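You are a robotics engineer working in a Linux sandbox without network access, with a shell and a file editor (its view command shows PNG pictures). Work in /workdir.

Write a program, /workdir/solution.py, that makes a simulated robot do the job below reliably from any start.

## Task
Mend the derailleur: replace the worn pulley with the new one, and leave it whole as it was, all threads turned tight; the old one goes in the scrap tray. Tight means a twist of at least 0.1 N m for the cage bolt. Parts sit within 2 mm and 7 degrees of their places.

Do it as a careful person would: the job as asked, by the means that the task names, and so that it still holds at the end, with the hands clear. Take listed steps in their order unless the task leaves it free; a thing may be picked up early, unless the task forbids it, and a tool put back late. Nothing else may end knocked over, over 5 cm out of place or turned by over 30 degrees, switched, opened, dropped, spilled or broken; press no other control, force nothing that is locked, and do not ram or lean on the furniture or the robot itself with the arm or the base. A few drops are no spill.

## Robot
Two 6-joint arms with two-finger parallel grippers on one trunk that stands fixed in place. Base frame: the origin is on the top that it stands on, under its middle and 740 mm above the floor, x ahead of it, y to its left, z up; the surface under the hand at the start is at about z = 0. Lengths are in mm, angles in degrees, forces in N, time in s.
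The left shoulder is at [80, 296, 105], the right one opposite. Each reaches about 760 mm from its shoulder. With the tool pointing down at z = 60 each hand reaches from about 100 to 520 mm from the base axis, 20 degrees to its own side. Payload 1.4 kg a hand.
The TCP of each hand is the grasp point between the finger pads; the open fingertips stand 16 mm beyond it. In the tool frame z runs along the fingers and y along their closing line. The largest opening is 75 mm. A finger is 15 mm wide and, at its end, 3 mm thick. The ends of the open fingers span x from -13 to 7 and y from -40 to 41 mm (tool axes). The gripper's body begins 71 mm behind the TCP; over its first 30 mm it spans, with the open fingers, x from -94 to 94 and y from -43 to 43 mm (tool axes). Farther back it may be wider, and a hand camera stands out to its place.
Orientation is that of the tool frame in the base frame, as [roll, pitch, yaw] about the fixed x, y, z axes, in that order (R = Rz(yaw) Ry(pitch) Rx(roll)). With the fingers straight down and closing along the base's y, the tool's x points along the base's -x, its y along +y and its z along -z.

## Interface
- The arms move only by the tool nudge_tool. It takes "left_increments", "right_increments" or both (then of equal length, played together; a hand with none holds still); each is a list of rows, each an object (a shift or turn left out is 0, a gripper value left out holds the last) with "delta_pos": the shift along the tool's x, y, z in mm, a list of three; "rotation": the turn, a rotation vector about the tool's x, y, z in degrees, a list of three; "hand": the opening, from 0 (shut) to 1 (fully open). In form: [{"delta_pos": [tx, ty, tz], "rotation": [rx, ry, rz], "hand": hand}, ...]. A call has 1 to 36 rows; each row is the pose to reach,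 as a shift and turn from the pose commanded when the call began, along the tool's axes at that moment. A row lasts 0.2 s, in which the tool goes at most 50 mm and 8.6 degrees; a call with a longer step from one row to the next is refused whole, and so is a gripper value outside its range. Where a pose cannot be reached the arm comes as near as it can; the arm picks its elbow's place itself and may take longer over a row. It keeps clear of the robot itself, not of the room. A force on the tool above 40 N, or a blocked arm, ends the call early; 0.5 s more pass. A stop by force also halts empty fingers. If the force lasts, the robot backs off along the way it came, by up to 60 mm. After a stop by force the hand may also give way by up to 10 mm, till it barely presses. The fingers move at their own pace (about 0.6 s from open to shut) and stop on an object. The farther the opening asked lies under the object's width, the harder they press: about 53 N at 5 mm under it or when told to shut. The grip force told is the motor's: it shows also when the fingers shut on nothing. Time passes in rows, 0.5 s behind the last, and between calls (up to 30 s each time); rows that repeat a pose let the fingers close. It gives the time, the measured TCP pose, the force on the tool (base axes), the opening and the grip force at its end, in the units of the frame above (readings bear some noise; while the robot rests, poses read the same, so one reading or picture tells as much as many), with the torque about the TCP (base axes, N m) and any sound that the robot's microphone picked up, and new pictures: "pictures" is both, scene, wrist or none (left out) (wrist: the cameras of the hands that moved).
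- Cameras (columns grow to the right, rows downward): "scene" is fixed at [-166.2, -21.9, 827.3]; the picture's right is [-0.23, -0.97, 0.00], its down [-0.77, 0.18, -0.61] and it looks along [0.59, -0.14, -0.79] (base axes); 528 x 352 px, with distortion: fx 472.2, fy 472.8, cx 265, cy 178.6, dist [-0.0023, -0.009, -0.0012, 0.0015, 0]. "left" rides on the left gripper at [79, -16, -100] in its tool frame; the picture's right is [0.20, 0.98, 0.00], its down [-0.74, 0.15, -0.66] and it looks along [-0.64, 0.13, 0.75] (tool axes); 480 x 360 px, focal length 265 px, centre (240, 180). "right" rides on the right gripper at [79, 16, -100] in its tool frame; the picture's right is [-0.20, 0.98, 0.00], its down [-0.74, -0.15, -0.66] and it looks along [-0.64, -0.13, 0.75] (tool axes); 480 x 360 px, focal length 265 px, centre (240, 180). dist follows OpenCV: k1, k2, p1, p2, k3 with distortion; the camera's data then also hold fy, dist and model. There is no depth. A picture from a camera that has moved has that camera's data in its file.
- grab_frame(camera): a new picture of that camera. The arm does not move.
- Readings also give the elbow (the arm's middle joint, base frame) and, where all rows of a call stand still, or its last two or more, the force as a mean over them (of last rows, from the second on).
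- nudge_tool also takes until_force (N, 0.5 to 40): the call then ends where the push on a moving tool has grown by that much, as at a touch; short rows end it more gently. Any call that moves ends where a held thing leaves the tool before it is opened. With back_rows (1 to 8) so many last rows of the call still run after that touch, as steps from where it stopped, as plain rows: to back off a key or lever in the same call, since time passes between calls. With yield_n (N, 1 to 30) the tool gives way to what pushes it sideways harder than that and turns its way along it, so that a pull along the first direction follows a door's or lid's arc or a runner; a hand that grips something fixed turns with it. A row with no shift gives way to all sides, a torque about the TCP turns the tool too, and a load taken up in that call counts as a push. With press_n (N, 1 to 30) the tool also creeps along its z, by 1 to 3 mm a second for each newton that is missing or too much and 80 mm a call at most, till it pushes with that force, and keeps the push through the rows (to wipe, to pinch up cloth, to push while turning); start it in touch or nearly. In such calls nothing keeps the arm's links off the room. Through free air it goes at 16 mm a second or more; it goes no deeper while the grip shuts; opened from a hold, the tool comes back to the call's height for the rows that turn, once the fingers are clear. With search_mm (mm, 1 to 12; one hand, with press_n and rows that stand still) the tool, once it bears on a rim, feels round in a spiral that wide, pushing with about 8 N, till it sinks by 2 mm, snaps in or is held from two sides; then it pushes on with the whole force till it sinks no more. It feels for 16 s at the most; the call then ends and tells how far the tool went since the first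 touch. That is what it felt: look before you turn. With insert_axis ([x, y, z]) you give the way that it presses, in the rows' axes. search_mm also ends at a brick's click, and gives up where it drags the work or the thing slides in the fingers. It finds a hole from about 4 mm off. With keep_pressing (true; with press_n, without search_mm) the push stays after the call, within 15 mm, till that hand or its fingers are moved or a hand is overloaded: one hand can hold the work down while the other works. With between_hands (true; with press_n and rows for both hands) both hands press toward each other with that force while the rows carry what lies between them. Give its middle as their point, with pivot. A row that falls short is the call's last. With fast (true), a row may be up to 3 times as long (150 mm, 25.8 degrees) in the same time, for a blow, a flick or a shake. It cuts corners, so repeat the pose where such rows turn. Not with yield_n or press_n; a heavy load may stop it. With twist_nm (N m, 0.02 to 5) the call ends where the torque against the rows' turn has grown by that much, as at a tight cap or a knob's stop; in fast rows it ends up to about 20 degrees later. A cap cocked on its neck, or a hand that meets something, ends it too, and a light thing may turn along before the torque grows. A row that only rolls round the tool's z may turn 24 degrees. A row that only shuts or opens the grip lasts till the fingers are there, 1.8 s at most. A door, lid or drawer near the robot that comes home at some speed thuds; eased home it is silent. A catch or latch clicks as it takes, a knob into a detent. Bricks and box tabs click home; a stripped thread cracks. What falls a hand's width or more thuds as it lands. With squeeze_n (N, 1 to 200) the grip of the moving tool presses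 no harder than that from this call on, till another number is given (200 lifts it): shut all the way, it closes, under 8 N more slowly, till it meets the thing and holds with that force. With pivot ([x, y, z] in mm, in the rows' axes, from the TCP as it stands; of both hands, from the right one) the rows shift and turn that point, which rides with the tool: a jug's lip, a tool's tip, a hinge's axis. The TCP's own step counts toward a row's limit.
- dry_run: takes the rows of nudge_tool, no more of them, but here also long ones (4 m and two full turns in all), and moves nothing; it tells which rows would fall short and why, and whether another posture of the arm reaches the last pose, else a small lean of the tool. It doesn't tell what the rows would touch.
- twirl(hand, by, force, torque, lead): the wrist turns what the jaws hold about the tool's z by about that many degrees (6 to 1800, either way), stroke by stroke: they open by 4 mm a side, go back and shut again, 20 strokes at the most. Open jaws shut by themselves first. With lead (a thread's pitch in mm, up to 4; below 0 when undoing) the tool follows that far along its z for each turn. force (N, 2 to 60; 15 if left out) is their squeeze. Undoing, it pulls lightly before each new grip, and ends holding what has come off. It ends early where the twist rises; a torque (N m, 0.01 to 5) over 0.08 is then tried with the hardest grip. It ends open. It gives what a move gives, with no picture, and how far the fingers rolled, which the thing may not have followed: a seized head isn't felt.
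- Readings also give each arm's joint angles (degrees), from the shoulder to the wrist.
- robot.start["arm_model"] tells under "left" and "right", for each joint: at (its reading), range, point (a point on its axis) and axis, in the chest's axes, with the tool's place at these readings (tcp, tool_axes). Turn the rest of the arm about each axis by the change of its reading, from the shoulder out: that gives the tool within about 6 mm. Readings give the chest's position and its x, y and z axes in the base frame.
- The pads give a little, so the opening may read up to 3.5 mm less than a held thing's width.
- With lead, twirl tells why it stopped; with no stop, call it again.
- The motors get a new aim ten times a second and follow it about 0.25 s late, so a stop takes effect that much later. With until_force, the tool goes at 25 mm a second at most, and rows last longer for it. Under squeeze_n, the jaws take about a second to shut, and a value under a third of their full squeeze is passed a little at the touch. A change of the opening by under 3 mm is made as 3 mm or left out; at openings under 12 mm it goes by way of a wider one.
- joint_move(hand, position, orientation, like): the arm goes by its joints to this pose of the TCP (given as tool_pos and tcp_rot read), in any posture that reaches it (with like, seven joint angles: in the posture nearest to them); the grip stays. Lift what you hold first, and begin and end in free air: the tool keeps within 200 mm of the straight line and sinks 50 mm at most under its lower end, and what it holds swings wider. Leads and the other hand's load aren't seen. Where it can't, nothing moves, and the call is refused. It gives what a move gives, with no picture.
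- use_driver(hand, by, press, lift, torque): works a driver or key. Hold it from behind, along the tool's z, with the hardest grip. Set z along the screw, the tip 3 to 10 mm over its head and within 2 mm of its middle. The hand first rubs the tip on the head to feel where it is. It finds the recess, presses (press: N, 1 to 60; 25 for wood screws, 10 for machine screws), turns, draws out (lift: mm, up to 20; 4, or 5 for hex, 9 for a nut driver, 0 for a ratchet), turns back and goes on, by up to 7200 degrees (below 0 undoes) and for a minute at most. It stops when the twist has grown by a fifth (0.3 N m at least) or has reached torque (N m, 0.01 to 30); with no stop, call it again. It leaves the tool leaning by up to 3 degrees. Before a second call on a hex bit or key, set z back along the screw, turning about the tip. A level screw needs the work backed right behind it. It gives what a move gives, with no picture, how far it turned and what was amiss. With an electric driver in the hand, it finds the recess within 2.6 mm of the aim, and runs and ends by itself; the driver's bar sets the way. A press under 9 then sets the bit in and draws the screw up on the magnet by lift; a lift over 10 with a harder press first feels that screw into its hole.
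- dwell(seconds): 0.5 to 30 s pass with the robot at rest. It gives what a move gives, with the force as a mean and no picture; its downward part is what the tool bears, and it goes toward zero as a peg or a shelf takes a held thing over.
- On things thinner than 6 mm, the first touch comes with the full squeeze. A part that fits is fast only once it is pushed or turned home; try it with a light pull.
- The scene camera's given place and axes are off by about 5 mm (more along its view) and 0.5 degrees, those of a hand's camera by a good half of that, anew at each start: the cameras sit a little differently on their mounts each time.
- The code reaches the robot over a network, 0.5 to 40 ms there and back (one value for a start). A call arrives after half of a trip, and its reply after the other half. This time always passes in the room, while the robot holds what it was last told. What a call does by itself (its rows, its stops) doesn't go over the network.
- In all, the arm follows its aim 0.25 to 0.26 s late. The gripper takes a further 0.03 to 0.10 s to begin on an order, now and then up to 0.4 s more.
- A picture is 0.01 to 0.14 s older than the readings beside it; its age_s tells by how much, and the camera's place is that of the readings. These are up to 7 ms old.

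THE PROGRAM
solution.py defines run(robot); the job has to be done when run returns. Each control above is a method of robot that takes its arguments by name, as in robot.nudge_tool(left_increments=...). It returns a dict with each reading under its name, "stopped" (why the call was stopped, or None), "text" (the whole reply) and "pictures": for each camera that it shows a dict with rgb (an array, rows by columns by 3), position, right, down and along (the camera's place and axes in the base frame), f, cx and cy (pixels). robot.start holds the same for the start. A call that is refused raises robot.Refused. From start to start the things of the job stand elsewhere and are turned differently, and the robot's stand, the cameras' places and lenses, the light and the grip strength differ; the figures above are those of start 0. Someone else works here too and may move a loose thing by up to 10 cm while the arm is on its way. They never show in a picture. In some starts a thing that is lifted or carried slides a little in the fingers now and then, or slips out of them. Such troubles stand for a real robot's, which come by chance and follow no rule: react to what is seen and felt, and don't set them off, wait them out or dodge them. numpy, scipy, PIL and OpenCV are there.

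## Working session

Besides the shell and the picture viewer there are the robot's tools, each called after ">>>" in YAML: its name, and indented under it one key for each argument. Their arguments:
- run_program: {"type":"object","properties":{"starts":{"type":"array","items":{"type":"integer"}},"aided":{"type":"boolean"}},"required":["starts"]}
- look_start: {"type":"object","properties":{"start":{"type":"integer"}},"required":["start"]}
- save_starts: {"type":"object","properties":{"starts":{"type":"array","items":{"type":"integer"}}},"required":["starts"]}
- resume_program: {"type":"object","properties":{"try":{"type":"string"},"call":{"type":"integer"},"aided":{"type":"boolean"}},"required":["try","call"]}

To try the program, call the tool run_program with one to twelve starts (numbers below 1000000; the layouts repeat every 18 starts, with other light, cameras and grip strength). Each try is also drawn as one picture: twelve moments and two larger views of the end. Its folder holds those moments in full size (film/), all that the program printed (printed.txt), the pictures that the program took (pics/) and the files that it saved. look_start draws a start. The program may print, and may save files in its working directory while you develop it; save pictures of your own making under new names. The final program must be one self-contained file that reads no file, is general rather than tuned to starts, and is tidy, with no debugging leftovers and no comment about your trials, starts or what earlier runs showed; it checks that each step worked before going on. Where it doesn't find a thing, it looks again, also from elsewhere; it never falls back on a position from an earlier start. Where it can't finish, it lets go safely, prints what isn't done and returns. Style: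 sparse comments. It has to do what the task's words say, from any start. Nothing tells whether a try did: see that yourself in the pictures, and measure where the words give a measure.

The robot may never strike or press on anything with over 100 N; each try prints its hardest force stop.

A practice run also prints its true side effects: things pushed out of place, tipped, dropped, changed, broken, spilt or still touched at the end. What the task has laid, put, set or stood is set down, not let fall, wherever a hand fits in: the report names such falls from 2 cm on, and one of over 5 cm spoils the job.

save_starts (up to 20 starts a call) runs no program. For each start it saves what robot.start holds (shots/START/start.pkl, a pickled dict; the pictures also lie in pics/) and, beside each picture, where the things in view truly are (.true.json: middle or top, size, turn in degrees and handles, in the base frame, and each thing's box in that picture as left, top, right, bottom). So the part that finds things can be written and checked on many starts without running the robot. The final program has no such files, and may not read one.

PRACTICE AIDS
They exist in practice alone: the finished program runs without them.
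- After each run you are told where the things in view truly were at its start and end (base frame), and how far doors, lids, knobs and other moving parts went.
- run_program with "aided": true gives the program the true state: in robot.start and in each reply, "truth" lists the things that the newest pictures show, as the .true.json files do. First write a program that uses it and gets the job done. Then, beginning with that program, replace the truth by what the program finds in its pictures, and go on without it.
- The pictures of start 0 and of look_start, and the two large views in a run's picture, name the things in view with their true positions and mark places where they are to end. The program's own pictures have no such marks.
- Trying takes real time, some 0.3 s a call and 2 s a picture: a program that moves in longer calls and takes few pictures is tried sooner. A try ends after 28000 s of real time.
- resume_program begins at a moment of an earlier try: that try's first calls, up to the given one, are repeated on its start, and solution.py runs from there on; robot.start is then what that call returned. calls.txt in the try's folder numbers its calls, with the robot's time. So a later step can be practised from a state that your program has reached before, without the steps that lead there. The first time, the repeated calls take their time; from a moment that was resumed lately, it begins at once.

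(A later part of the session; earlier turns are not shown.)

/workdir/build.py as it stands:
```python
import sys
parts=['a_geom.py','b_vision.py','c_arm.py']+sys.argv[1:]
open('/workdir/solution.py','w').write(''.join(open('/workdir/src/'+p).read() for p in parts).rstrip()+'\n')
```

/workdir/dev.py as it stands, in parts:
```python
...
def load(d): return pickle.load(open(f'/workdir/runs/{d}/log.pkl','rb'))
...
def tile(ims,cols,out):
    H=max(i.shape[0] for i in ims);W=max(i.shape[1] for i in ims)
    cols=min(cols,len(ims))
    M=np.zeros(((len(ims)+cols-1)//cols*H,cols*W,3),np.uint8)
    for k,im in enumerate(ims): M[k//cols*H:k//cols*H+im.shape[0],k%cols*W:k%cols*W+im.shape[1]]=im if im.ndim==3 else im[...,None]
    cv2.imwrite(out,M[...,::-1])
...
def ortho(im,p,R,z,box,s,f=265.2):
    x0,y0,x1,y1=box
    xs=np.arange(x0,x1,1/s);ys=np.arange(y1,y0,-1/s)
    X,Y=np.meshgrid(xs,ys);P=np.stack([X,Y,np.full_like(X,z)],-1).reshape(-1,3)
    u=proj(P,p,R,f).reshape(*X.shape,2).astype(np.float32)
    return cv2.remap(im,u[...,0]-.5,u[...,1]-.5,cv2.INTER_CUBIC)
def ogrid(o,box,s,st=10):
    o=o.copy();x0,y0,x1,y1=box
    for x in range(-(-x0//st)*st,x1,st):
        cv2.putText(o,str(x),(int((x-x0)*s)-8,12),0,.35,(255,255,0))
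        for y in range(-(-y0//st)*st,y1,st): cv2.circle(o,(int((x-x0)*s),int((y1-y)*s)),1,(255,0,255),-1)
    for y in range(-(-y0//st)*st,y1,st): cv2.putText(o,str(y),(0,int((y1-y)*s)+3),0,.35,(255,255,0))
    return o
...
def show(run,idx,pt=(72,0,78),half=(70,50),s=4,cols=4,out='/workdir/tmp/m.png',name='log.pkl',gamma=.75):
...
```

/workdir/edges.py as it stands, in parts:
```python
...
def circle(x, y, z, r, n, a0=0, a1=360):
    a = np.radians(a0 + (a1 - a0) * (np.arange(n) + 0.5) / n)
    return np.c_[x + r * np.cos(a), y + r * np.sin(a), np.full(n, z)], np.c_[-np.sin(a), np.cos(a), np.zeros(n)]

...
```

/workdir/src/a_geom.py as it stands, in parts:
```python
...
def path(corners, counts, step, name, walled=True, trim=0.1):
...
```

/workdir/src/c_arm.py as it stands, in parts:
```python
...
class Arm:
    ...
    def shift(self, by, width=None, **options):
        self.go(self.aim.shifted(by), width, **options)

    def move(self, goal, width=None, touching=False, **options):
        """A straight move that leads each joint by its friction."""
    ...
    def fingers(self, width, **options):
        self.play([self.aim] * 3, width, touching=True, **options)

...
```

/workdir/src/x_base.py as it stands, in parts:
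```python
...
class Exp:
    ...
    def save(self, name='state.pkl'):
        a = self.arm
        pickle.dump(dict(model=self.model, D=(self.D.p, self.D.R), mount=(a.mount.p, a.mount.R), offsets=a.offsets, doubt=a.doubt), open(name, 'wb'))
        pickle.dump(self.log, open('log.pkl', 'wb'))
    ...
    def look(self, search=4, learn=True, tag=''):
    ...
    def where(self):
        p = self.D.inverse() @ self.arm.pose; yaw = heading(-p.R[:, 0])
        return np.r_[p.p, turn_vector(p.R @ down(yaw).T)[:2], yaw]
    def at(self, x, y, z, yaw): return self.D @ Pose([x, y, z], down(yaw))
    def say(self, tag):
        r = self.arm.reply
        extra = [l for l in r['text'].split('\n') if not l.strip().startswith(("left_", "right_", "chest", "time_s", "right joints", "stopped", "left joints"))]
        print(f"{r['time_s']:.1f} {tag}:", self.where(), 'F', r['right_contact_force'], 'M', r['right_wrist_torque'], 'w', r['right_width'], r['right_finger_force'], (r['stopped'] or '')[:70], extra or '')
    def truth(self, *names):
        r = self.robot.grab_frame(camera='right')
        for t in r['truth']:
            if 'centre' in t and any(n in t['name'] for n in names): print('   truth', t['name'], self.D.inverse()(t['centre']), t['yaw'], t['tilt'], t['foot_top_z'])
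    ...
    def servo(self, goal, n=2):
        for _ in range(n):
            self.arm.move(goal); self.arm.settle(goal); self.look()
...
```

>>> resume_program:
  try: "runs/009_start1"
  call: 278
  aided: true

```text
start 1: the program ran to its end; ended at 565 s after 62 calls; force stops 0; side effects: none; picture: runs/010_start1/film.png
truly, at the start (base frame, mm): guide pulley middle [341.0, -203.0, 67.0], turned -45.0 degrees; new pulley middle [360.0, -281.0, 5.0], turned -11.0 degrees; cage plate middle [366.0, -228.0, 80.0], turned -45.0 degrees; cage bolt middle [341.0, -202.0, 75.0], turned -45.0 degrees; cage bolt middle [392.0, -253.0, 75.0], turned -45.0 degrees; worn pulley middle [392.0, -254.0, 67.0], turned -45.0 degrees; scrap tray top [225.0, -30.0, 4.0], turned -45.0 degrees; derailleur parts board middle [564.0, -419.0, 26.0], turned -66.0 degrees; hex driver middle [629.0, -467.0, 84.0], turned -66.0 degrees; scrap tray middle [225.0, -30.0, 13.0], turned -45.0 degrees; derailleur leaflet middle [567.0, 33.0, 133.0], turned -36.0 degrees
truly, at the end (base frame, mm): guide pulley middle [341.0, -203.0, 67.0], turned -45.0 degrees; new pulley middle [360.0, -281.0, 5.0], turned -11.0 degrees; cage plate middle [258.0, -226.0, 7.0], turned -45.0 degrees; cage bolt middle [234.0, -200.0, 7.0], turned 63.0 degrees; worn pulley middle [392.0, -254.0, 67.0], turned -45.0 degrees; scrap tray top [225.0, -30.0, 4.0], turned -45.0 degrees; derailleur parts board middle [564.0, -419.0, 26.0], turned -66.0 degrees; scrap tray middle [225.0, -30.0, 13.0], turned -45.0 degrees; hex driver middle [629.0, -467.0, 84.0], turned -66.0 degrees; derailleur leaflet middle [567.0, 33.0, 133.0], turned -36.0 degrees
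7 share 0.61 corr [-0.4   0.99 -0.65  0.06  0.15  0.12] sd [0.1  0.13 0.51] at [100.97 -49.8   89.99  -0.13   0.13 -44.75]
   truth cage plate [100.41 -49.5   92.  ] -90.0 0 [85.0, 99.0]
   truth cage bolt [ 75.66 -23.33  87.  ] 18.0 0 [80.0, 93.0]
  look 9 over: n 79 share 0.83 corr [ 0.12 -0.62  0.13 -0.05 -0.27 -0.11] sd [0.18 0.15 0.22] at [-39.06 -74.46  99.26   0.38  -0.27  -0.28]
  look 10 low: n 17 share 1.00 corr [ 0.43  0.37  0.25 -0.05 -0.19 -0.02] sd [0.31 0.25 0.21] at [-42.08 -75.7   21.21  -0.04  -0.02   0.2 ]
   truth cage plate [-42.43 -74.95  23.  ] -45.0 0 [16.0, 30.0]
   truth cage bolt [-78.49 -74.25  18.  ] 62.0 0 [11.0, 24.0]
556.5 lower: [-41.05 -75.33  11.71  -0.14  -0.02   0.3 ] F [-0.6, -0.4, 0.0] M [0.02, 0.0, 0.02] w 4.2 32.0  
   truth cage plate [-42.43 -74.95  13.  ] -44.0 0 [6.0, 21.0]
   truth cage bolt [-77.78 -73.54   8.  ] 63.0 0 [1.0, 14.0]
557.6 lower: [-40.68 -75.13   7.1   -0.14  -0.02   0.3 ] F [0.0, -0.1, -0.5] M [0.0, 0.01, 0.0] w 4.2 31.8  
   truth cage plate [-41.72 -74.25   9.  ] -44.0 0 [2.0, 16.0]
   truth cage bolt [-77.78 -73.54   7.  ] 63.0 0 [0.0, 13.0]
558.5 lower: [-40.63 -75.5    5.39   0.07   0.28  -0.1 ] F [-0.5, 2.3, 3.2] M [-0.11, -0.1, -0.02] w 4.2 32.1  
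   truth cage plate [-42.43 -74.95   7.  ] -45.0 0 [0.0, 15.0]
   truth cage bolt [-77.78 -73.54   7.  ] 63.0 0 [0.0, 13.0]
559.6 lower: [-41.07 -75.27   5.1   -0.12   0.39   0.1 ] F [-0.5, -0.9, 3.7] M [-0.15, -0.17, -0.05] w 4.2 32.3  
   truth cage plate [-42.43 -74.95   7.  ] -45.0 0 [0.0, 14.0]
   truth cage bolt [-77.78 -73.54   7.  ] 63.0 0 [0.0, 13.0]
  look 11 table: n 16 share 0.84 corr [ 0.57  0.28  0.16  0.07 -0.1   0.04] sd [0.38 0.24 0.47] at [-40.91 -75.25   5.01  -0.1    0.54   0.16]
560.8 open: [-40.68 -75.08   3.6   -0.02   0.23   0.16] F [0.3, -0.4, 2.6] M [-0.03, 0.0, 0.01] w 14.1 0.1  
   truth cage plate [-42.43 -74.95   7.  ] -45.0 0 [0.0, 14.0]
   truth cage bolt [-77.78 -73.54   7.  ] 63.0 0 [0.0, 13.0]
   truth cage bolt [ -4.95 -72.83   7.  ] 66.0 0 [0.0, 13.0]
  look 12 left: n 32 share 1.00 corr [ 0.63  0.47 -0.25 -0.03 -0.21  0.03] sd [0.21 0.16 0.17] at [-41.88 -76.    27.73  -0.39   0.4    0.05]
   truth cage plate [-42.43 -74.95   7.  ] -45.0 0 [0.0, 14.0]
   truth cage bolt [-77.78 -73.54   7.  ] 63.0 0 [0.0, 13.0]
   truth cage bolt [ -4.95 -72.83   7.  ] 66.0 0 [0.0, 13.0]
  look 13 : n 81 share 0.83 corr [ 0.33  1.17 -0.1   0.13 -0.11  0.07] sd [0.07 0.06 0.14] at [ 71.58   1.33 107.9   -0.19  -0.01  45.2 ]
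```

```bash
cd /workdir; cut -c1-150 runs/010_start1/printed.txt ; tail -1 runs/010_start1/calls.txt; python3 -c "
from dev import *
show('010_start1',range(1,13),pt=None,half=(200,150),s=1.25,cols=3)"
```

```text
  look 0 : n 96 share 0.74 corr [ 0.27 -0.76 -0.2   0.07  0.07 -0.16] sd [0.04 0.06 0.13] at [36.8  -0.09 91.35  0.04  0.23 -0.18]
529.1 down: [35.78  0.09 78.41  0.03  0.04  0.07] F [0.7, 0.6, 0.1] M [0.0, -0.01, 0.01] w 13.1 0.0  
531.3 grip: [35.78  0.09 78.41  0.03  0.04 -0.03] F [0.5, 0.2, 0.2] M [0.04, 0.01, -0.02] w 4.2 32.5  
  look 1 grip: n 80 share 0.82 corr [-0.   -0.14  0.19  0.02  0.17 -0.08] sd [0.04 0.05 0.13] at [35.88 -0.01 78.6  -0.08  0.18 -0.11]
532.5 lift: [35.98 -0.49 80.21 -0.27  0.28 -0.11] F [-1.0, 0.1, -0.5] M [-0.01, -0.01, 0.01] w 4.2 32.0  
   truth guide pulley [ 0.  0. 67.] -45.0 0 [62.0, 73.0]
   truth cage plate [35.36  0.   82.  ] -45.0 0 [75.0, 89.0]
   truth cage bolt [-0.71  0.71 79.  ] 62.0 0 [73.0, 86.0]
   truth worn pulley [72.12  0.   67.  ] -45.0 0 [62.0, 73.0]
533.6 lift: [35.62 -0.84 84.01 -0.27  0.28 -0.11] F [0.1, 0.2, 0.2] M [-0.01, -0.01, 0.0] w 4.2 31.8  
   truth guide pulley [ 0.  0. 67.] -45.0 0 [62.0, 73.0]
   truth cage plate [35.36  0.   86.  ] -45.0 0 [79.0, 93.0]
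   truth cage bolt [-0.71  0.71 80.  ] 62.0 0 [74.0, 87.0]
   truth worn pulley [72.12  0.   67.  ] -45.0 0 [62.0, 73.0]
534.7 lift: [35.58 -0.73 87.01 -0.37  0.39 -0.11] F [-0.6, -0.5, -1.2] M [-0.01, -0.02, -0.02] w 4.2 32.8  
   truth guide pulley [ 0.  0. 67.] -45.0 0 [62.0, 73.0]
   truth cage plate [35.36  0.   89.  ] -45.0 0 [82.0, 96.0]
   truth cage bolt [-0.71  0.71 84.  ] 62.0 0 [77.0, 90.0]
   truth worn pulley [72.12  0.   67.  ] -45.0 0 [62.0, 73.0]
536.4 lift: [35.87 -0.16 97.01 -0.37  0.29 -0.11] F [-0.2, 0.0, -0.3] M [0.02, -0.02, -0.03] w 4.2 31.6  
   truth guide pulley [ 0.  0. 67.] -45.0 0 [62.0, 73.0]
   truth cage plate [35.36  0.   99.  ] -45.0 0 [92.0, 106.0]
   truth cage bolt [ 0.    1.41 93.  ] 62.0 0 [87.0, 100.0]
   truth worn pulley [72.12  0.   67.  ] -45.0 0 [62.0, 73.0]
  look 2 lifted: n 53 share 0.62 corr [ 0.2  -0.01  0.21  0.1   0.03 -0.09] sd [0.06 0.08 0.15] at [35.94  0.06 97.04 -0.22  0.26 -0.13]
  look 3 posts: n 82 share 0.84 corr [-0.18  1.19  0.14  0.14  0.    0.16] sd [0.07 0.06 0.15] at [ 34.36 -39.34  99.08  -0.27   0.4    0.51]
   truth cage plate [ 33.94 -39.6  101.  ] -44.0 0 [93.0, 108.0]
   truth cage bolt [ -2.12 -38.89  95.  ] 63.0 0 [89.0, 102.0]
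  look 4 posts: n 21 share 0.78 corr [ 0.01  0.91 -0.49  0.05  0.07  0.09] sd [0.19 0.14 0.47] at [110.23 -33.21  95.1    0.32  -0.26   0.46]
   truth cage plate [109.6  -33.23  98.  ] -45.0 1 [90.0, 105.0]
   truth cage bolt [ 73.54 -32.53  92.  ] 63.0 1 [85.0, 99.0]
  look 5 posts: n 23 share 0.51 corr [ 0.3  -1.39 -0.86  0.12  0.06 -0.14] sd [0.08 0.13 0.48] at [120.84  39.1   89.9    0.23   0.09  44.93]
   truth cage plate [120.21  39.6   93.  ] 0.0 0 [85.0, 100.0]
   truth cage bolt [94.05 14.85 87.  ] 107.0 0 [80.0, 93.0]
  look 6 posts: n 57 share 0.62 corr [-0.17 -1.03 -0.98  0.04  0.21 -0.21] sd [0.06 0.07 0.13] at [71.82 48.18 92.37 -0.4   0.43 89.46]
   truth cage plate [71.42 48.79 95.  ] 45.0 0 [88.0, 102.0]
   truth cage bolt [70.   13.44 90.  ] 152.0 0 [83.0, 96.0]
  look 7 posts: n 79 share 0.66 corr [ 0.66 -1.13 -0.44  0.03 -0.   -0.19] sd [0.09 0.07 0.09] at [  0.1   49.87 100.33  -0.02  -0.05  89.76]
   truth cage plate [ -0.71  50.2  103.  ] 45.0 0 [96.0, 110.0]
   truth cage bolt [-1.41 14.14 97.  ] 152.0 0 [91.0, 104.0]
  look 8 posts: n 17 share 0.61 corr [-0.4   0.99 -0.65  0.06  0.15  0.12] sd [0.1  0.13 0.51] at [100.97 -49.8   89.99  -0.13   0.13 -44.75]
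   truth cage plate [100.41 -49.5   92.  ] -90.0 0 [85.0, 99.0]
   truth cage bolt [ 75.66 -23.33  87.  ] 18.0 0 [80.0, 93.0]
  look 9 over: n 79 share 0.83 corr [ 0.12 -0.62  0.13 -0.05 -0.27 -0.11] sd [0.18 0.15 0.22] at [-39.06 -74.46  99.26   0.38  -0.27  -0.28]
  look 10 low: n 17 share 1.00 corr [ 0.43  0.37  0.25 -0.05 -0.19 -0.02] sd [0.31 0.25 0.21] at [-42.08 -75.7   21.21  -0.04  -0.02   0.2 ]
   truth cage plate [-42.43 -74.95  23.  ] -45.0 0 [16.0, 30.0]
   truth cage bolt [-78.49 -74.25  18.  ] 62.0 0 [11.0, 24.0]
556.5 lower: [-41.05 -75.33  11.71  -0.14  -0.02   0.3 ] F [-0.6, -0.4, 0.0] M [0.02, 0.0, 0.02] w 4.2 32.0  
   truth cage plate [-42.43 -74.95  13.  ] -44.0 0 [6.0, 21.0]
   truth cage bolt [-77.78 -73.54   8.  ] 63.0 0 [1.0, 14.0]
557.6 lower: [-40.68 -75.13   7.1   -0.14  -0.02   0.3 ] F [0.0, -0.1, -0.5] M [0.0, 0.01, 0.0] w 4.2 31.8  
   truth cage plate [-41.72 -74.25   9.  ] -44.0 0 [2.0, 16.0]
   truth cage bolt [-77.78 -73.54   7.  ] 63.0 0 [0.0, 13.0]
558.5 lower: [-40.63 -75.5    5.39   0.07   0.28  -0.1 ] F [-0.5, 2.3, 3.2] M [-0.11, -0.1, -0.02] w 4.2 32.1  
   truth cage plate [-42.43 -74.95   7.  ] -45.0 0 [0.0, 15.0]
   truth cage bolt [-77.78 -73.54   7.  ] 63.0 0 [0.0, 13.0]
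559.6 lower: [-41.07 -75.27   5.1   -0.12   0.39   0.1 ] F [-0.5, -0.9, 3.7] M [-0.15, -0.17, -0.05] w 4.2 32.3  
   truth cage plate [-42.43 -74.95   7.  ] -45.0 0 [0.0, 14.0]
   truth cage bolt [-77.78 -73.54   7.  ] 63.0 0 [0.0, 13.0]
  look 11 table: n 16 share 0.84 corr [ 0.57  0.28  0.16  0.07 -0.1   0.04] sd [0.38 0.24 0.47] at [-40.91 -75.25   5.01  -0.1    0.54   0.16]
560.8 open: [-40.68 -75.08   3.6   -0.02   0.23   0.16] F [0.3, -0.4, 2.6] M [-0.03, 0.0, 0.01] w 14.1 0.1  
   truth cage plate [-42.43 -74.95   7.  ] -45.0 0 [0.0, 14.0]
   truth cage bolt [-77.78 -73.54   7.  ] 63.0 0 [0.0, 13.0]
   truth cage bolt [ -4.95 -72.83   7.  ] 66.0 0 [0.0, 13.0]
  look 12 left: n 32 share 1.00 corr [ 0.63  0.47 -0.25 -0.03 -0.21  0.03] sd [0.21 0.16 0.17] at [-41.88 -76.    27.73  -0.39   0.4    0.05]
   truth cage plate [-42.43 -74.95   7.  ] -45.0 0 [0.0, 14.0]
   truth cage bolt [-77.78 -73.54   7.  ] 63.0 0 [0.0, 13.0]
   truth cage bolt [ -4.95 -72.83   7.  ] 66.0 0 [0.0, 13.0]
  look 13 : n 81 share 0.83 corr [ 0.33  1.17 -0.1   0.13 -0.11  0.07] sd [0.07 0.06 0.14] at [ 71.58   1.33 107.9   -0.19  -0.01  45.2 ]
340 565.4 s grab_frame
```

View /workdir/tmp/m.png

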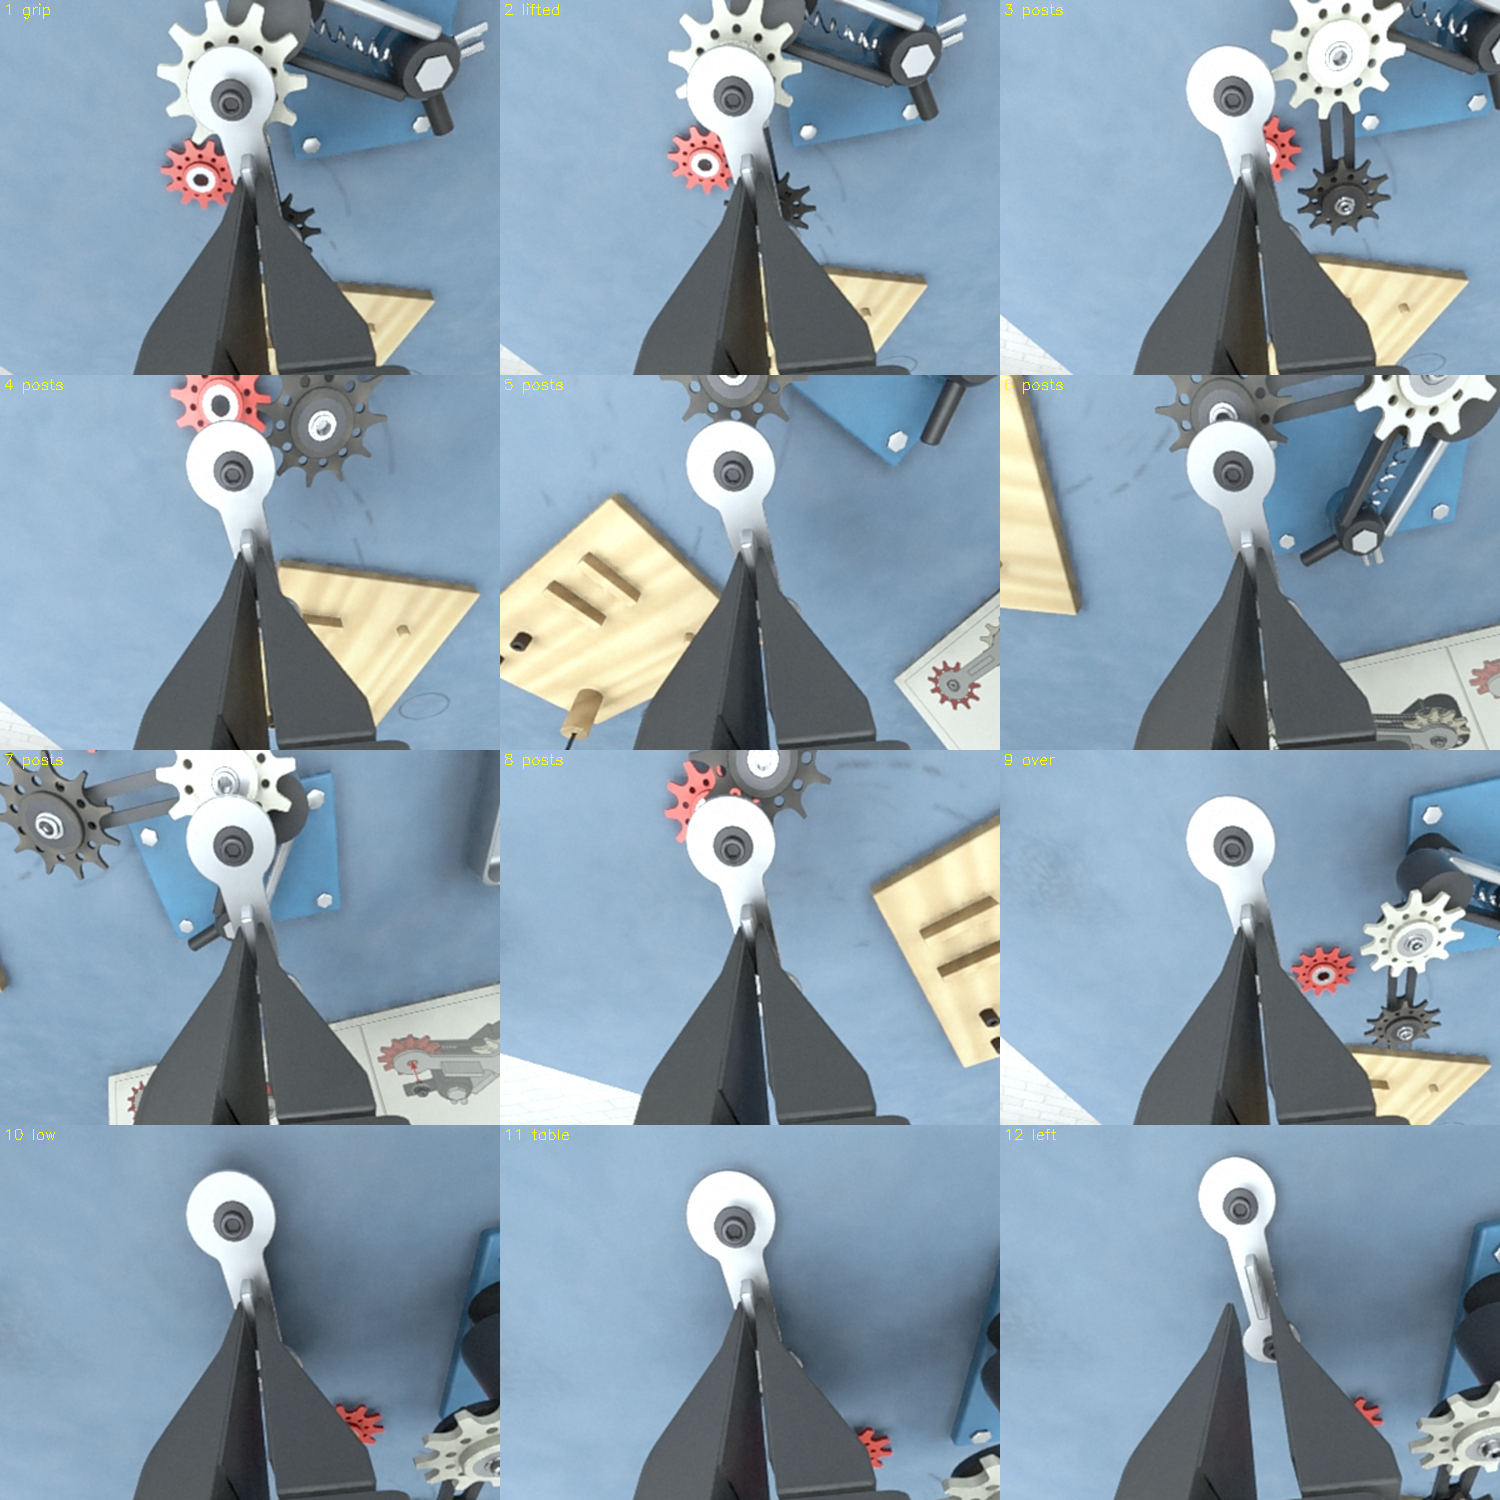

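```bash
cd /workdir; cat > src/x7.py <<'E'

def run(robot):
    X = Exp(robot, '/workdir/runs/010_start1/end.pkl'); a = X.arm
    X.present['bolt1'] = X.present['bolt0'] = X.present['plate'] = False
    a.fingers(75)
    for x, y, z, yaw in ((72, 0, 85, 45), (92, 20, 80, 45), (72, 0, 80, -45), (72, -10, 80, 100), (50, 0, 82, 150), (20, 0, 82, 0), (0, 30, 82, 90)):
        a.move(X.at(x, y, z + 10, yaw)); a.move(X.at(x, y, z, yaw)); X.look(tag='bare')
    a.move(X.at(72, 0, 90, 0), 36); X.servo(X.at(72, 0, 82, 0), 1)
    a.move(X.at(72, 0, 64, 0), pace=2, touching=True); X.say('touch'); X.look(tag='touch')
    z = X.where()[2]
    a.move(X.at(72, 0, z + 0.5, 0)); X.say('up')
    a.fingers(0, squeeze_n=30); X.say('grip'); X.look(tag='grip')
    X.present['worn'] = False
    for dz in (4, 4, 4, 4, 10):
        a.shift([0, 0, dz], pace=2, touching=True); X.say('lift'); X.truth('worn')
    X.look(tag='lifted')
    for x, y, z, yaw in ((72, -40, 95, 0), (125, 0, 85, 0), (110, 38, 85, 45), (72, 50, 85, 90), (110, -38, 85, -45)):
        a.move(X.at(x, y, z, yaw), pace=12); X.look(tag='post'); X.truth('worn')
    a.move(X.at(72, 0, 105, 0)); X.look()
    X.save('end.pkl')
E
python3 build.py x_base.py x7.py
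```

```text
(no output)
```

>>> resume_program:
  try: "runs/010_start1"
  call: 340
  aided: true

```text
start 1: the program ran to its end; ended at 620 s after 58 calls; force stops 0; side effects: jockey worn is still touched; picture: runs/011_start1/film.png
truly, at the start (base frame, mm): guide pulley middle [341.0, -203.0, 67.0], turned -45.0 degrees; new pulley middle [360.0, -281.0, 5.0], turned -11.0 degrees; cage plate middle [366.0, -228.0, 80.0], turned -45.0 degrees; cage bolt middle [341.0, -202.0, 75.0], turned -45.0 degrees; cage bolt middle [392.0, -253.0, 75.0], turned -45.0 degrees; worn pulley middle [392.0, -254.0, 67.0], turned -45.0 degrees; scrap tray top [225.0, -30.0, 4.0], turned -45.0 degrees; derailleur parts board middle [564.0, -419.0, 26.0], turned -66.0 degrees; hex driver middle [629.0, -467.0, 84.0], turned -66.0 degrees; scrap tray middle [225.0, -30.0, 13.0], turned -45.0 degrees; derailleur leaflet middle [567.0, 33.0, 133.0], turned -36.0 degrees
truly, at the end (base frame, mm): guide pulley middle [341.0, -203.0, 67.0], turned -45.0 degrees; new pulley middle [360.0, -281.0, 5.0], turned -11.0 degrees; cage plate middle [258.0, -226.0, 7.0], turned -45.0 degrees; cage bolt middle [234.0, -200.0, 7.0], turned 63.0 degrees; worn pulley middle [394.0, -254.0, 103.0], turned -45.0 degrees; scrap tray top [225.0, -30.0, 4.0], turned -45.0 degrees; derailleur parts board middle [564.0, -419.0, 26.0], turned -66.0 degrees; scrap tray middle [225.0, -30.0, 13.0], turned -45.0 degrees; hex driver middle [629.0, -467.0, 84.0], turned -66.0 degrees; derailleur leaflet middle [567.0, 33.0, 133.0], turned -36.0 degrees
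[0.04 0.05 0.11] at [71.93  0.09 69.17  0.3  -0.29 -0.08]
598.6 up: [71.55 -0.46 70.78  0.11 -0.18 -0.08] F [-0.6, 0.2, 0.2] M [-0.02, 0.0, 0.0] w 36.2 0.0  
600.3 grip: [71.64 -0.36 70.98 -0.09  0.03  0.12] F [-1.3, 0.1, 1.3] M [-0.02, 0.0, 0.04] w 22.4 30.7  
  look 9 grip: n 48 share 0.66 corr [ 0.05 -0.39 -0.19 -0.04  0.05  0.06] sd [0.04 0.06 0.13] at [71.86 -0.31 70.77 -0.12 -0.09  0.19]
601.4 lift: [72.61 -0.4  73.17 -0.21  0.02  0.19] F [-1.2, -0.6, -0.4] M [0.03, -0.03, 0.0] w 22.4 30.8  
   truth worn pulley [72.12  0.   70.  ] -45.0 1 [64.0, 76.0]
602.5 lift: [72.12  0.37 76.77 -0.31  0.02  0.19] F [-1.4, 0.9, -0.5] M [0.0, 0.01, -0.01] w 22.4 30.6  
   truth worn pulley [72.83  0.71 74.  ] -45.0 1 [68.0, 80.0]
603.7 lift: [72.05  0.46 80.87 -0.31  0.02  0.19] F [0.6, 0.8, -0.9] M [-0.02, -0.02, 0.02] w 22.4 30.2  
   truth worn pulley [72.83  0.71 77.  ] -45.0 1 [71.0, 84.0]
604.8 lift: [72.89  0.64 84.47 -0.22  0.01  0.19] F [-0.7, 0.2, 0.3] M [-0.02, -0.01, -0.02] w 22.4 30.7  
   truth worn pulley [72.83  0.71 81.  ] -45.0 1 [75.0, 87.0]
606.5 lift: [73.32  1.26 94.36 -0.22  0.01  0.19] F [-1.4, -0.2, -0.6] M [0.03, -0.01, -0.02] w 22.4 30.3  
   truth worn pulley [73.54  1.41 91.  ] -45.0 1 [85.0, 97.0]
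  look 10 lifted: n 26 share 0.59 corr [-0.14 -0.26 -0.18 -0.09 -0.01 -0.  ] sd [0.08 0.14 0.29] at [73.09  1.22 94.38 -0.21 -0.06  0.13]
  look 11 post: n 22 share 0.61 corr [-0.19  0.97 -0.18  0.11  0.14  0.18] sd [0.15 0.12 0.41] at [ 72.13 -38.19  93.32  -0.26   0.21   0.31]
   truth worn pulley [ 72.12 -38.18  90.  ] -45.0 1 [84.0, 96.0]
  look 12 post: n 0 share 0.00 corr [0. 0. 0. 0. 0. 0.] sd [1.08 1.93 1.11] at [125.12   0.88  86.71   0.16   0.02   0.03]
   truth worn pulley [124.45   1.41  83.  ] -45.0 2 [77.0, 89.0]
  look 13 post: n 20 share 0.56 corr [ 0.44 -0.67 -0.33  0.03  0.04 -0.26] sd [0.24 0.3  0.35] at [110.77  37.76  84.89   0.07  -0.12  44.67]
   truth worn pulley [110.31  38.18  82.  ] 0.0 1 [76.0, 88.0]
  look 14 post: n 52 share 0.75 corr [ 0.51 -1.26 -0.54 -0.01  0.16 -0.23] sd [0.08 0.12 0.14] at [72.97 47.96 83.66 -0.29  0.21 89.9 ]
   truth worn pulley [72.12 49.5  80.  ] 45.0 1 [74.0, 87.0]
  look 15 post: n 0 share 0.00 corr [0. 0. 0. 0. 0. 0.] sd [1.15 1.77 1.1 ] at [109.14 -39.57  85.31  -0.01  -0.08 -44.99]
   truth worn pulley [108.19 -38.89  82.  ] -90.0 1 [76.0, 88.0]
  look 16 : n 25 share 0.57 corr [-0.03 -0.83  0.02  0.02 -0.02 -0.2 ] sd [0.1  0.18 0.32] at [ 73.31   1.16 105.81  -0.02   0.    -0.29]
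```

```bash
cd /workdir; cut -c1-150 runs/011_start1/printed.txt ; tail -1 runs/011_start1/calls.txt; python3 -c "
from dev import *
show('011_start1',[0,1,2,3,4,8,9,10,11,12,13,14],pt=(72,0,70),half=(80,60),s=3,cols=3)"
```

```text
  look 0 bare: n 82 share 0.84 corr [-0.19  0.63 -0.29 -0.1   0.13  0.04] sd [0.06 0.04 0.1 ] at [71.54  0.89 85.81  0.35 -0.17 44.87]
  look 1 bare: n 52 share 0.69 corr [-0.47  0.89 -0.68  0.18  0.31  0.13] sd [0.09 0.05 0.2 ] at [91.6  19.42 78.73 -0.24  0.53 45.16]
  look 2 bare: n 58 share 0.72 corr [-0.52  0.69  0.04 -0.07  0.15  0.01] sd [0.06 0.07 0.1 ] at [ 70.87  -1.24  78.41  -0.07   0.27 -45.05]
  look 3 bare: n 53 share 0.74 corr [-0.12 -0.33  0.49  0.14 -0.14 -0.03] sd [0.08 0.09 0.14] at [ 71.68 -10.24  81.23   0.32  -0.11 100.11]
  look 4 bare: n 71 share 0.84 corr [ 0.2  -0.56  0.05  0.18 -0.   -0.17] sd [0.05 0.11 0.16] at [ 49.48  -0.19  82.28   0.2    0.01 149.97]
  look 5 bare: n 83 share 0.82 corr [-0.34  0.7   0.25  0.06 -0.01  0.07] sd [0.05 0.08 0.13] at [19.56  0.24 82.06  0.2   0.1  -0.  ]
  look 6 bare: n 96 share 0.78 corr [ 0.22  0.01  0.07 -0.02 -0.07  0.  ] sd [0.06 0.03 0.08] at [ 1.01 29.22 79.44 -0.53  0.14 89.93]
  look 7 : n 49 share 0.68 corr [-0.3   0.39 -0.24  0.19  0.21  0.13] sd [0.04 0.07 0.14] at [71.49  0.24 81.91  0.14  0.18  0.16]
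597.9 touch: [71.84  0.38 69.14  0.34 -0.42 -0.07] F [-0.8, -0.2, 5.4] M [-0.08, -0.02, 0.02] w 36.2 0.0  
  look 8 touch: n 46 share 0.63 corr [-0.14 -0.27  0.03  0.06  0.12 -0.01] sd [0.04 0.05 0.11] at [71.93  0.09 69.17  0.3  -0.29 -0.08]
598.6 up: [71.55 -0.46 70.78  0.11 -0.18 -0.08] F [-0.6, 0.2, 0.2] M [-0.02, 0.0, 0.0] w 36.2 0.0  
600.3 grip: [71.64 -0.36 70.98 -0.09  0.03  0.12] F [-1.3, 0.1, 1.3] M [-0.02, 0.0, 0.04] w 22.4 30.7  
  look 9 grip: n 48 share 0.66 corr [ 0.05 -0.39 -0.19 -0.04  0.05  0.06] sd [0.04 0.06 0.13] at [71.86 -0.31 70.77 -0.12 -0.09  0.19]
601.4 lift: [72.61 -0.4  73.17 -0.21  0.02  0.19] F [-1.2, -0.6, -0.4] M [0.03, -0.03, 0.0] w 22.4 30.8  
   truth worn pulley [72.12  0.   70.  ] -45.0 1 [64.0, 76.0]
602.5 lift: [72.12  0.37 76.77 -0.31  0.02  0.19] F [-1.4, 0.9, -0.5] M [0.0, 0.01, -0.01] w 22.4 30.6  
   truth worn pulley [72.83  0.71 74.  ] -45.0 1 [68.0, 80.0]
603.7 lift: [72.05  0.46 80.87 -0.31  0.02  0.19] F [0.6, 0.8, -0.9] M [-0.02, -0.02, 0.02] w 22.4 30.2  
   truth worn pulley [72.83  0.71 77.  ] -45.0 1 [71.0, 84.0]
604.8 lift: [72.89  0.64 84.47 -0.22  0.01  0.19] F [-0.7, 0.2, 0.3] M [-0.02, -0.01, -0.02] w 22.4 30.7  
   truth worn pulley [72.83  0.71 81.  ] -45.0 1 [75.0, 87.0]
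606.5 lift: [73.32  1.26 94.36 -0.22  0.01  0.19] F [-1.4, -0.2, -0.6] M [0.03, -0.01, -0.02] w 22.4 30.3  
   truth worn pulley [73.54  1.41 91.  ] -45.0 1 [85.0, 97.0]
  look 10 lifted: n 26 share 0.59 corr [-0.14 -0.26 -0.18 -0.09 -0.01 -0.  ] sd [0.08 0.14 0.29] at [73.09  1.22 94.38 -0.21 -0.06  0.13]
  look 11 post: n 22 share 0.61 corr [-0.19  0.97 -0.18  0.11  0.14  0.18] sd [0.15 0.12 0.41] at [ 72.13 -38.19  93.32  -0.26   0.21   0.31]
   truth worn pulley [ 72.12 -38.18  90.  ] -45.0 1 [84.0, 96.0]
  look 12 post: n 0 share 0.00 corr [0. 0. 0. 0. 0. 0.] sd [1.08 1.93 1.11] at [125.12   0.88  86.71   0.16   0.02   0.03]
   truth worn pulley [124.45   1.41  83.  ] -45.0 2 [77.0, 89.0]
  look 13 post: n 20 share 0.56 corr [ 0.44 -0.67 -0.33  0.03  0.04 -0.26] sd [0.24 0.3  0.35] at [110.77  37.76  84.89   0.07  -0.12  44.67]
   truth worn pulley [110.31  38.18  82.  ] 0.0 1 [76.0, 88.0]
  look 14 post: n 52 share 0.75 corr [ 0.51 -1.26 -0.54 -0.01  0.16 -0.23] sd [0.08 0.12 0.14] at [72.97 47.96 83.66 -0.29  0.21 89.9 ]
   truth worn pulley [72.12 49.5  80.  ] 45.0 1 [74.0, 87.0]
  look 15 post: n 0 share 0.00 corr [0. 0. 0. 0. 0. 0.] sd [1.15 1.77 1.1 ] at [109.14 -39.57  85.31  -0.01  -0.08 -44.99]
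   truth worn pulley [108.19 -38.89  82.  ] -90.0 1 [76.0, 88.0]
  look 16 : n 25 share 0.57 corr [-0.03 -0.83  0.02  0.02 -0.02 -0.2 ] sd [0.1  0.18 0.32] at [ 73.31   1.16 105.81  -0.02   0.    -0.29]
398 619.7 s grab_frame
```

View /workdir/tmp/m.png

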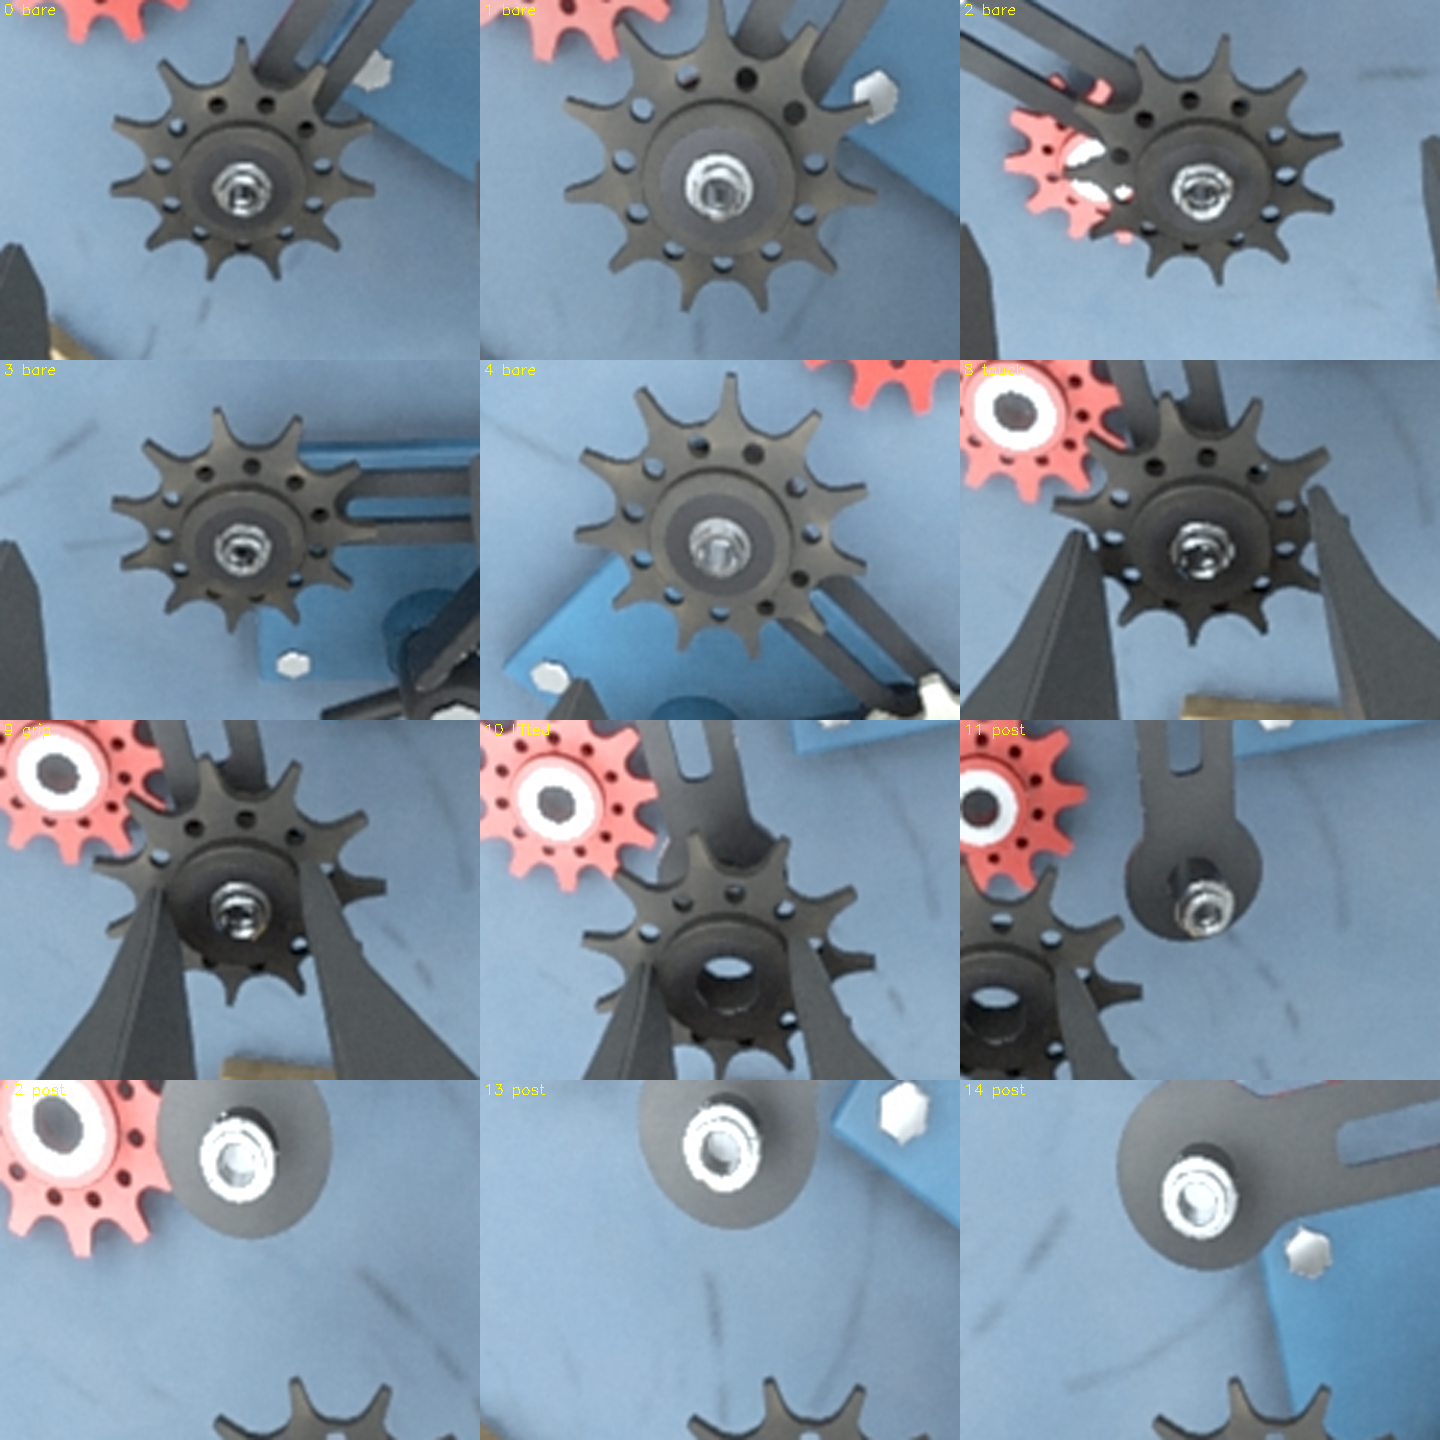

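```bash
cd /workdir; cat > tmp/o3.py <<'E'
import sys; sys.path.insert(0,'/workdir')
from dev import *
L=load('011_start1')
ims=[]
for z in (60.5,62,73,75.5):
    for i in (11,12,13,14):
        box=(54,-18,90,18); s=10
        o=ortho(L[i]['rgb'],*L[i]['cam'],z,box,s); o=(255*(o/255.)**.8).astype(np.uint8)
        o=ogrid(o,box,s,st=4)
        for r in ((11.5,) if z<70 else (5,) if z<74 else (2.5,3.8)): cv2.circle(o,(180,180),int(r*s),(0,255,0),1)
        cv2.putText(o,f'{i} z{z}',(5,350),0,.5,(255,255,0)); ims.append(o)
tile(ims,4,'/workdir/tmp/m.png')
E
python3 tmp/o3.py
```

```text
(no output)
```

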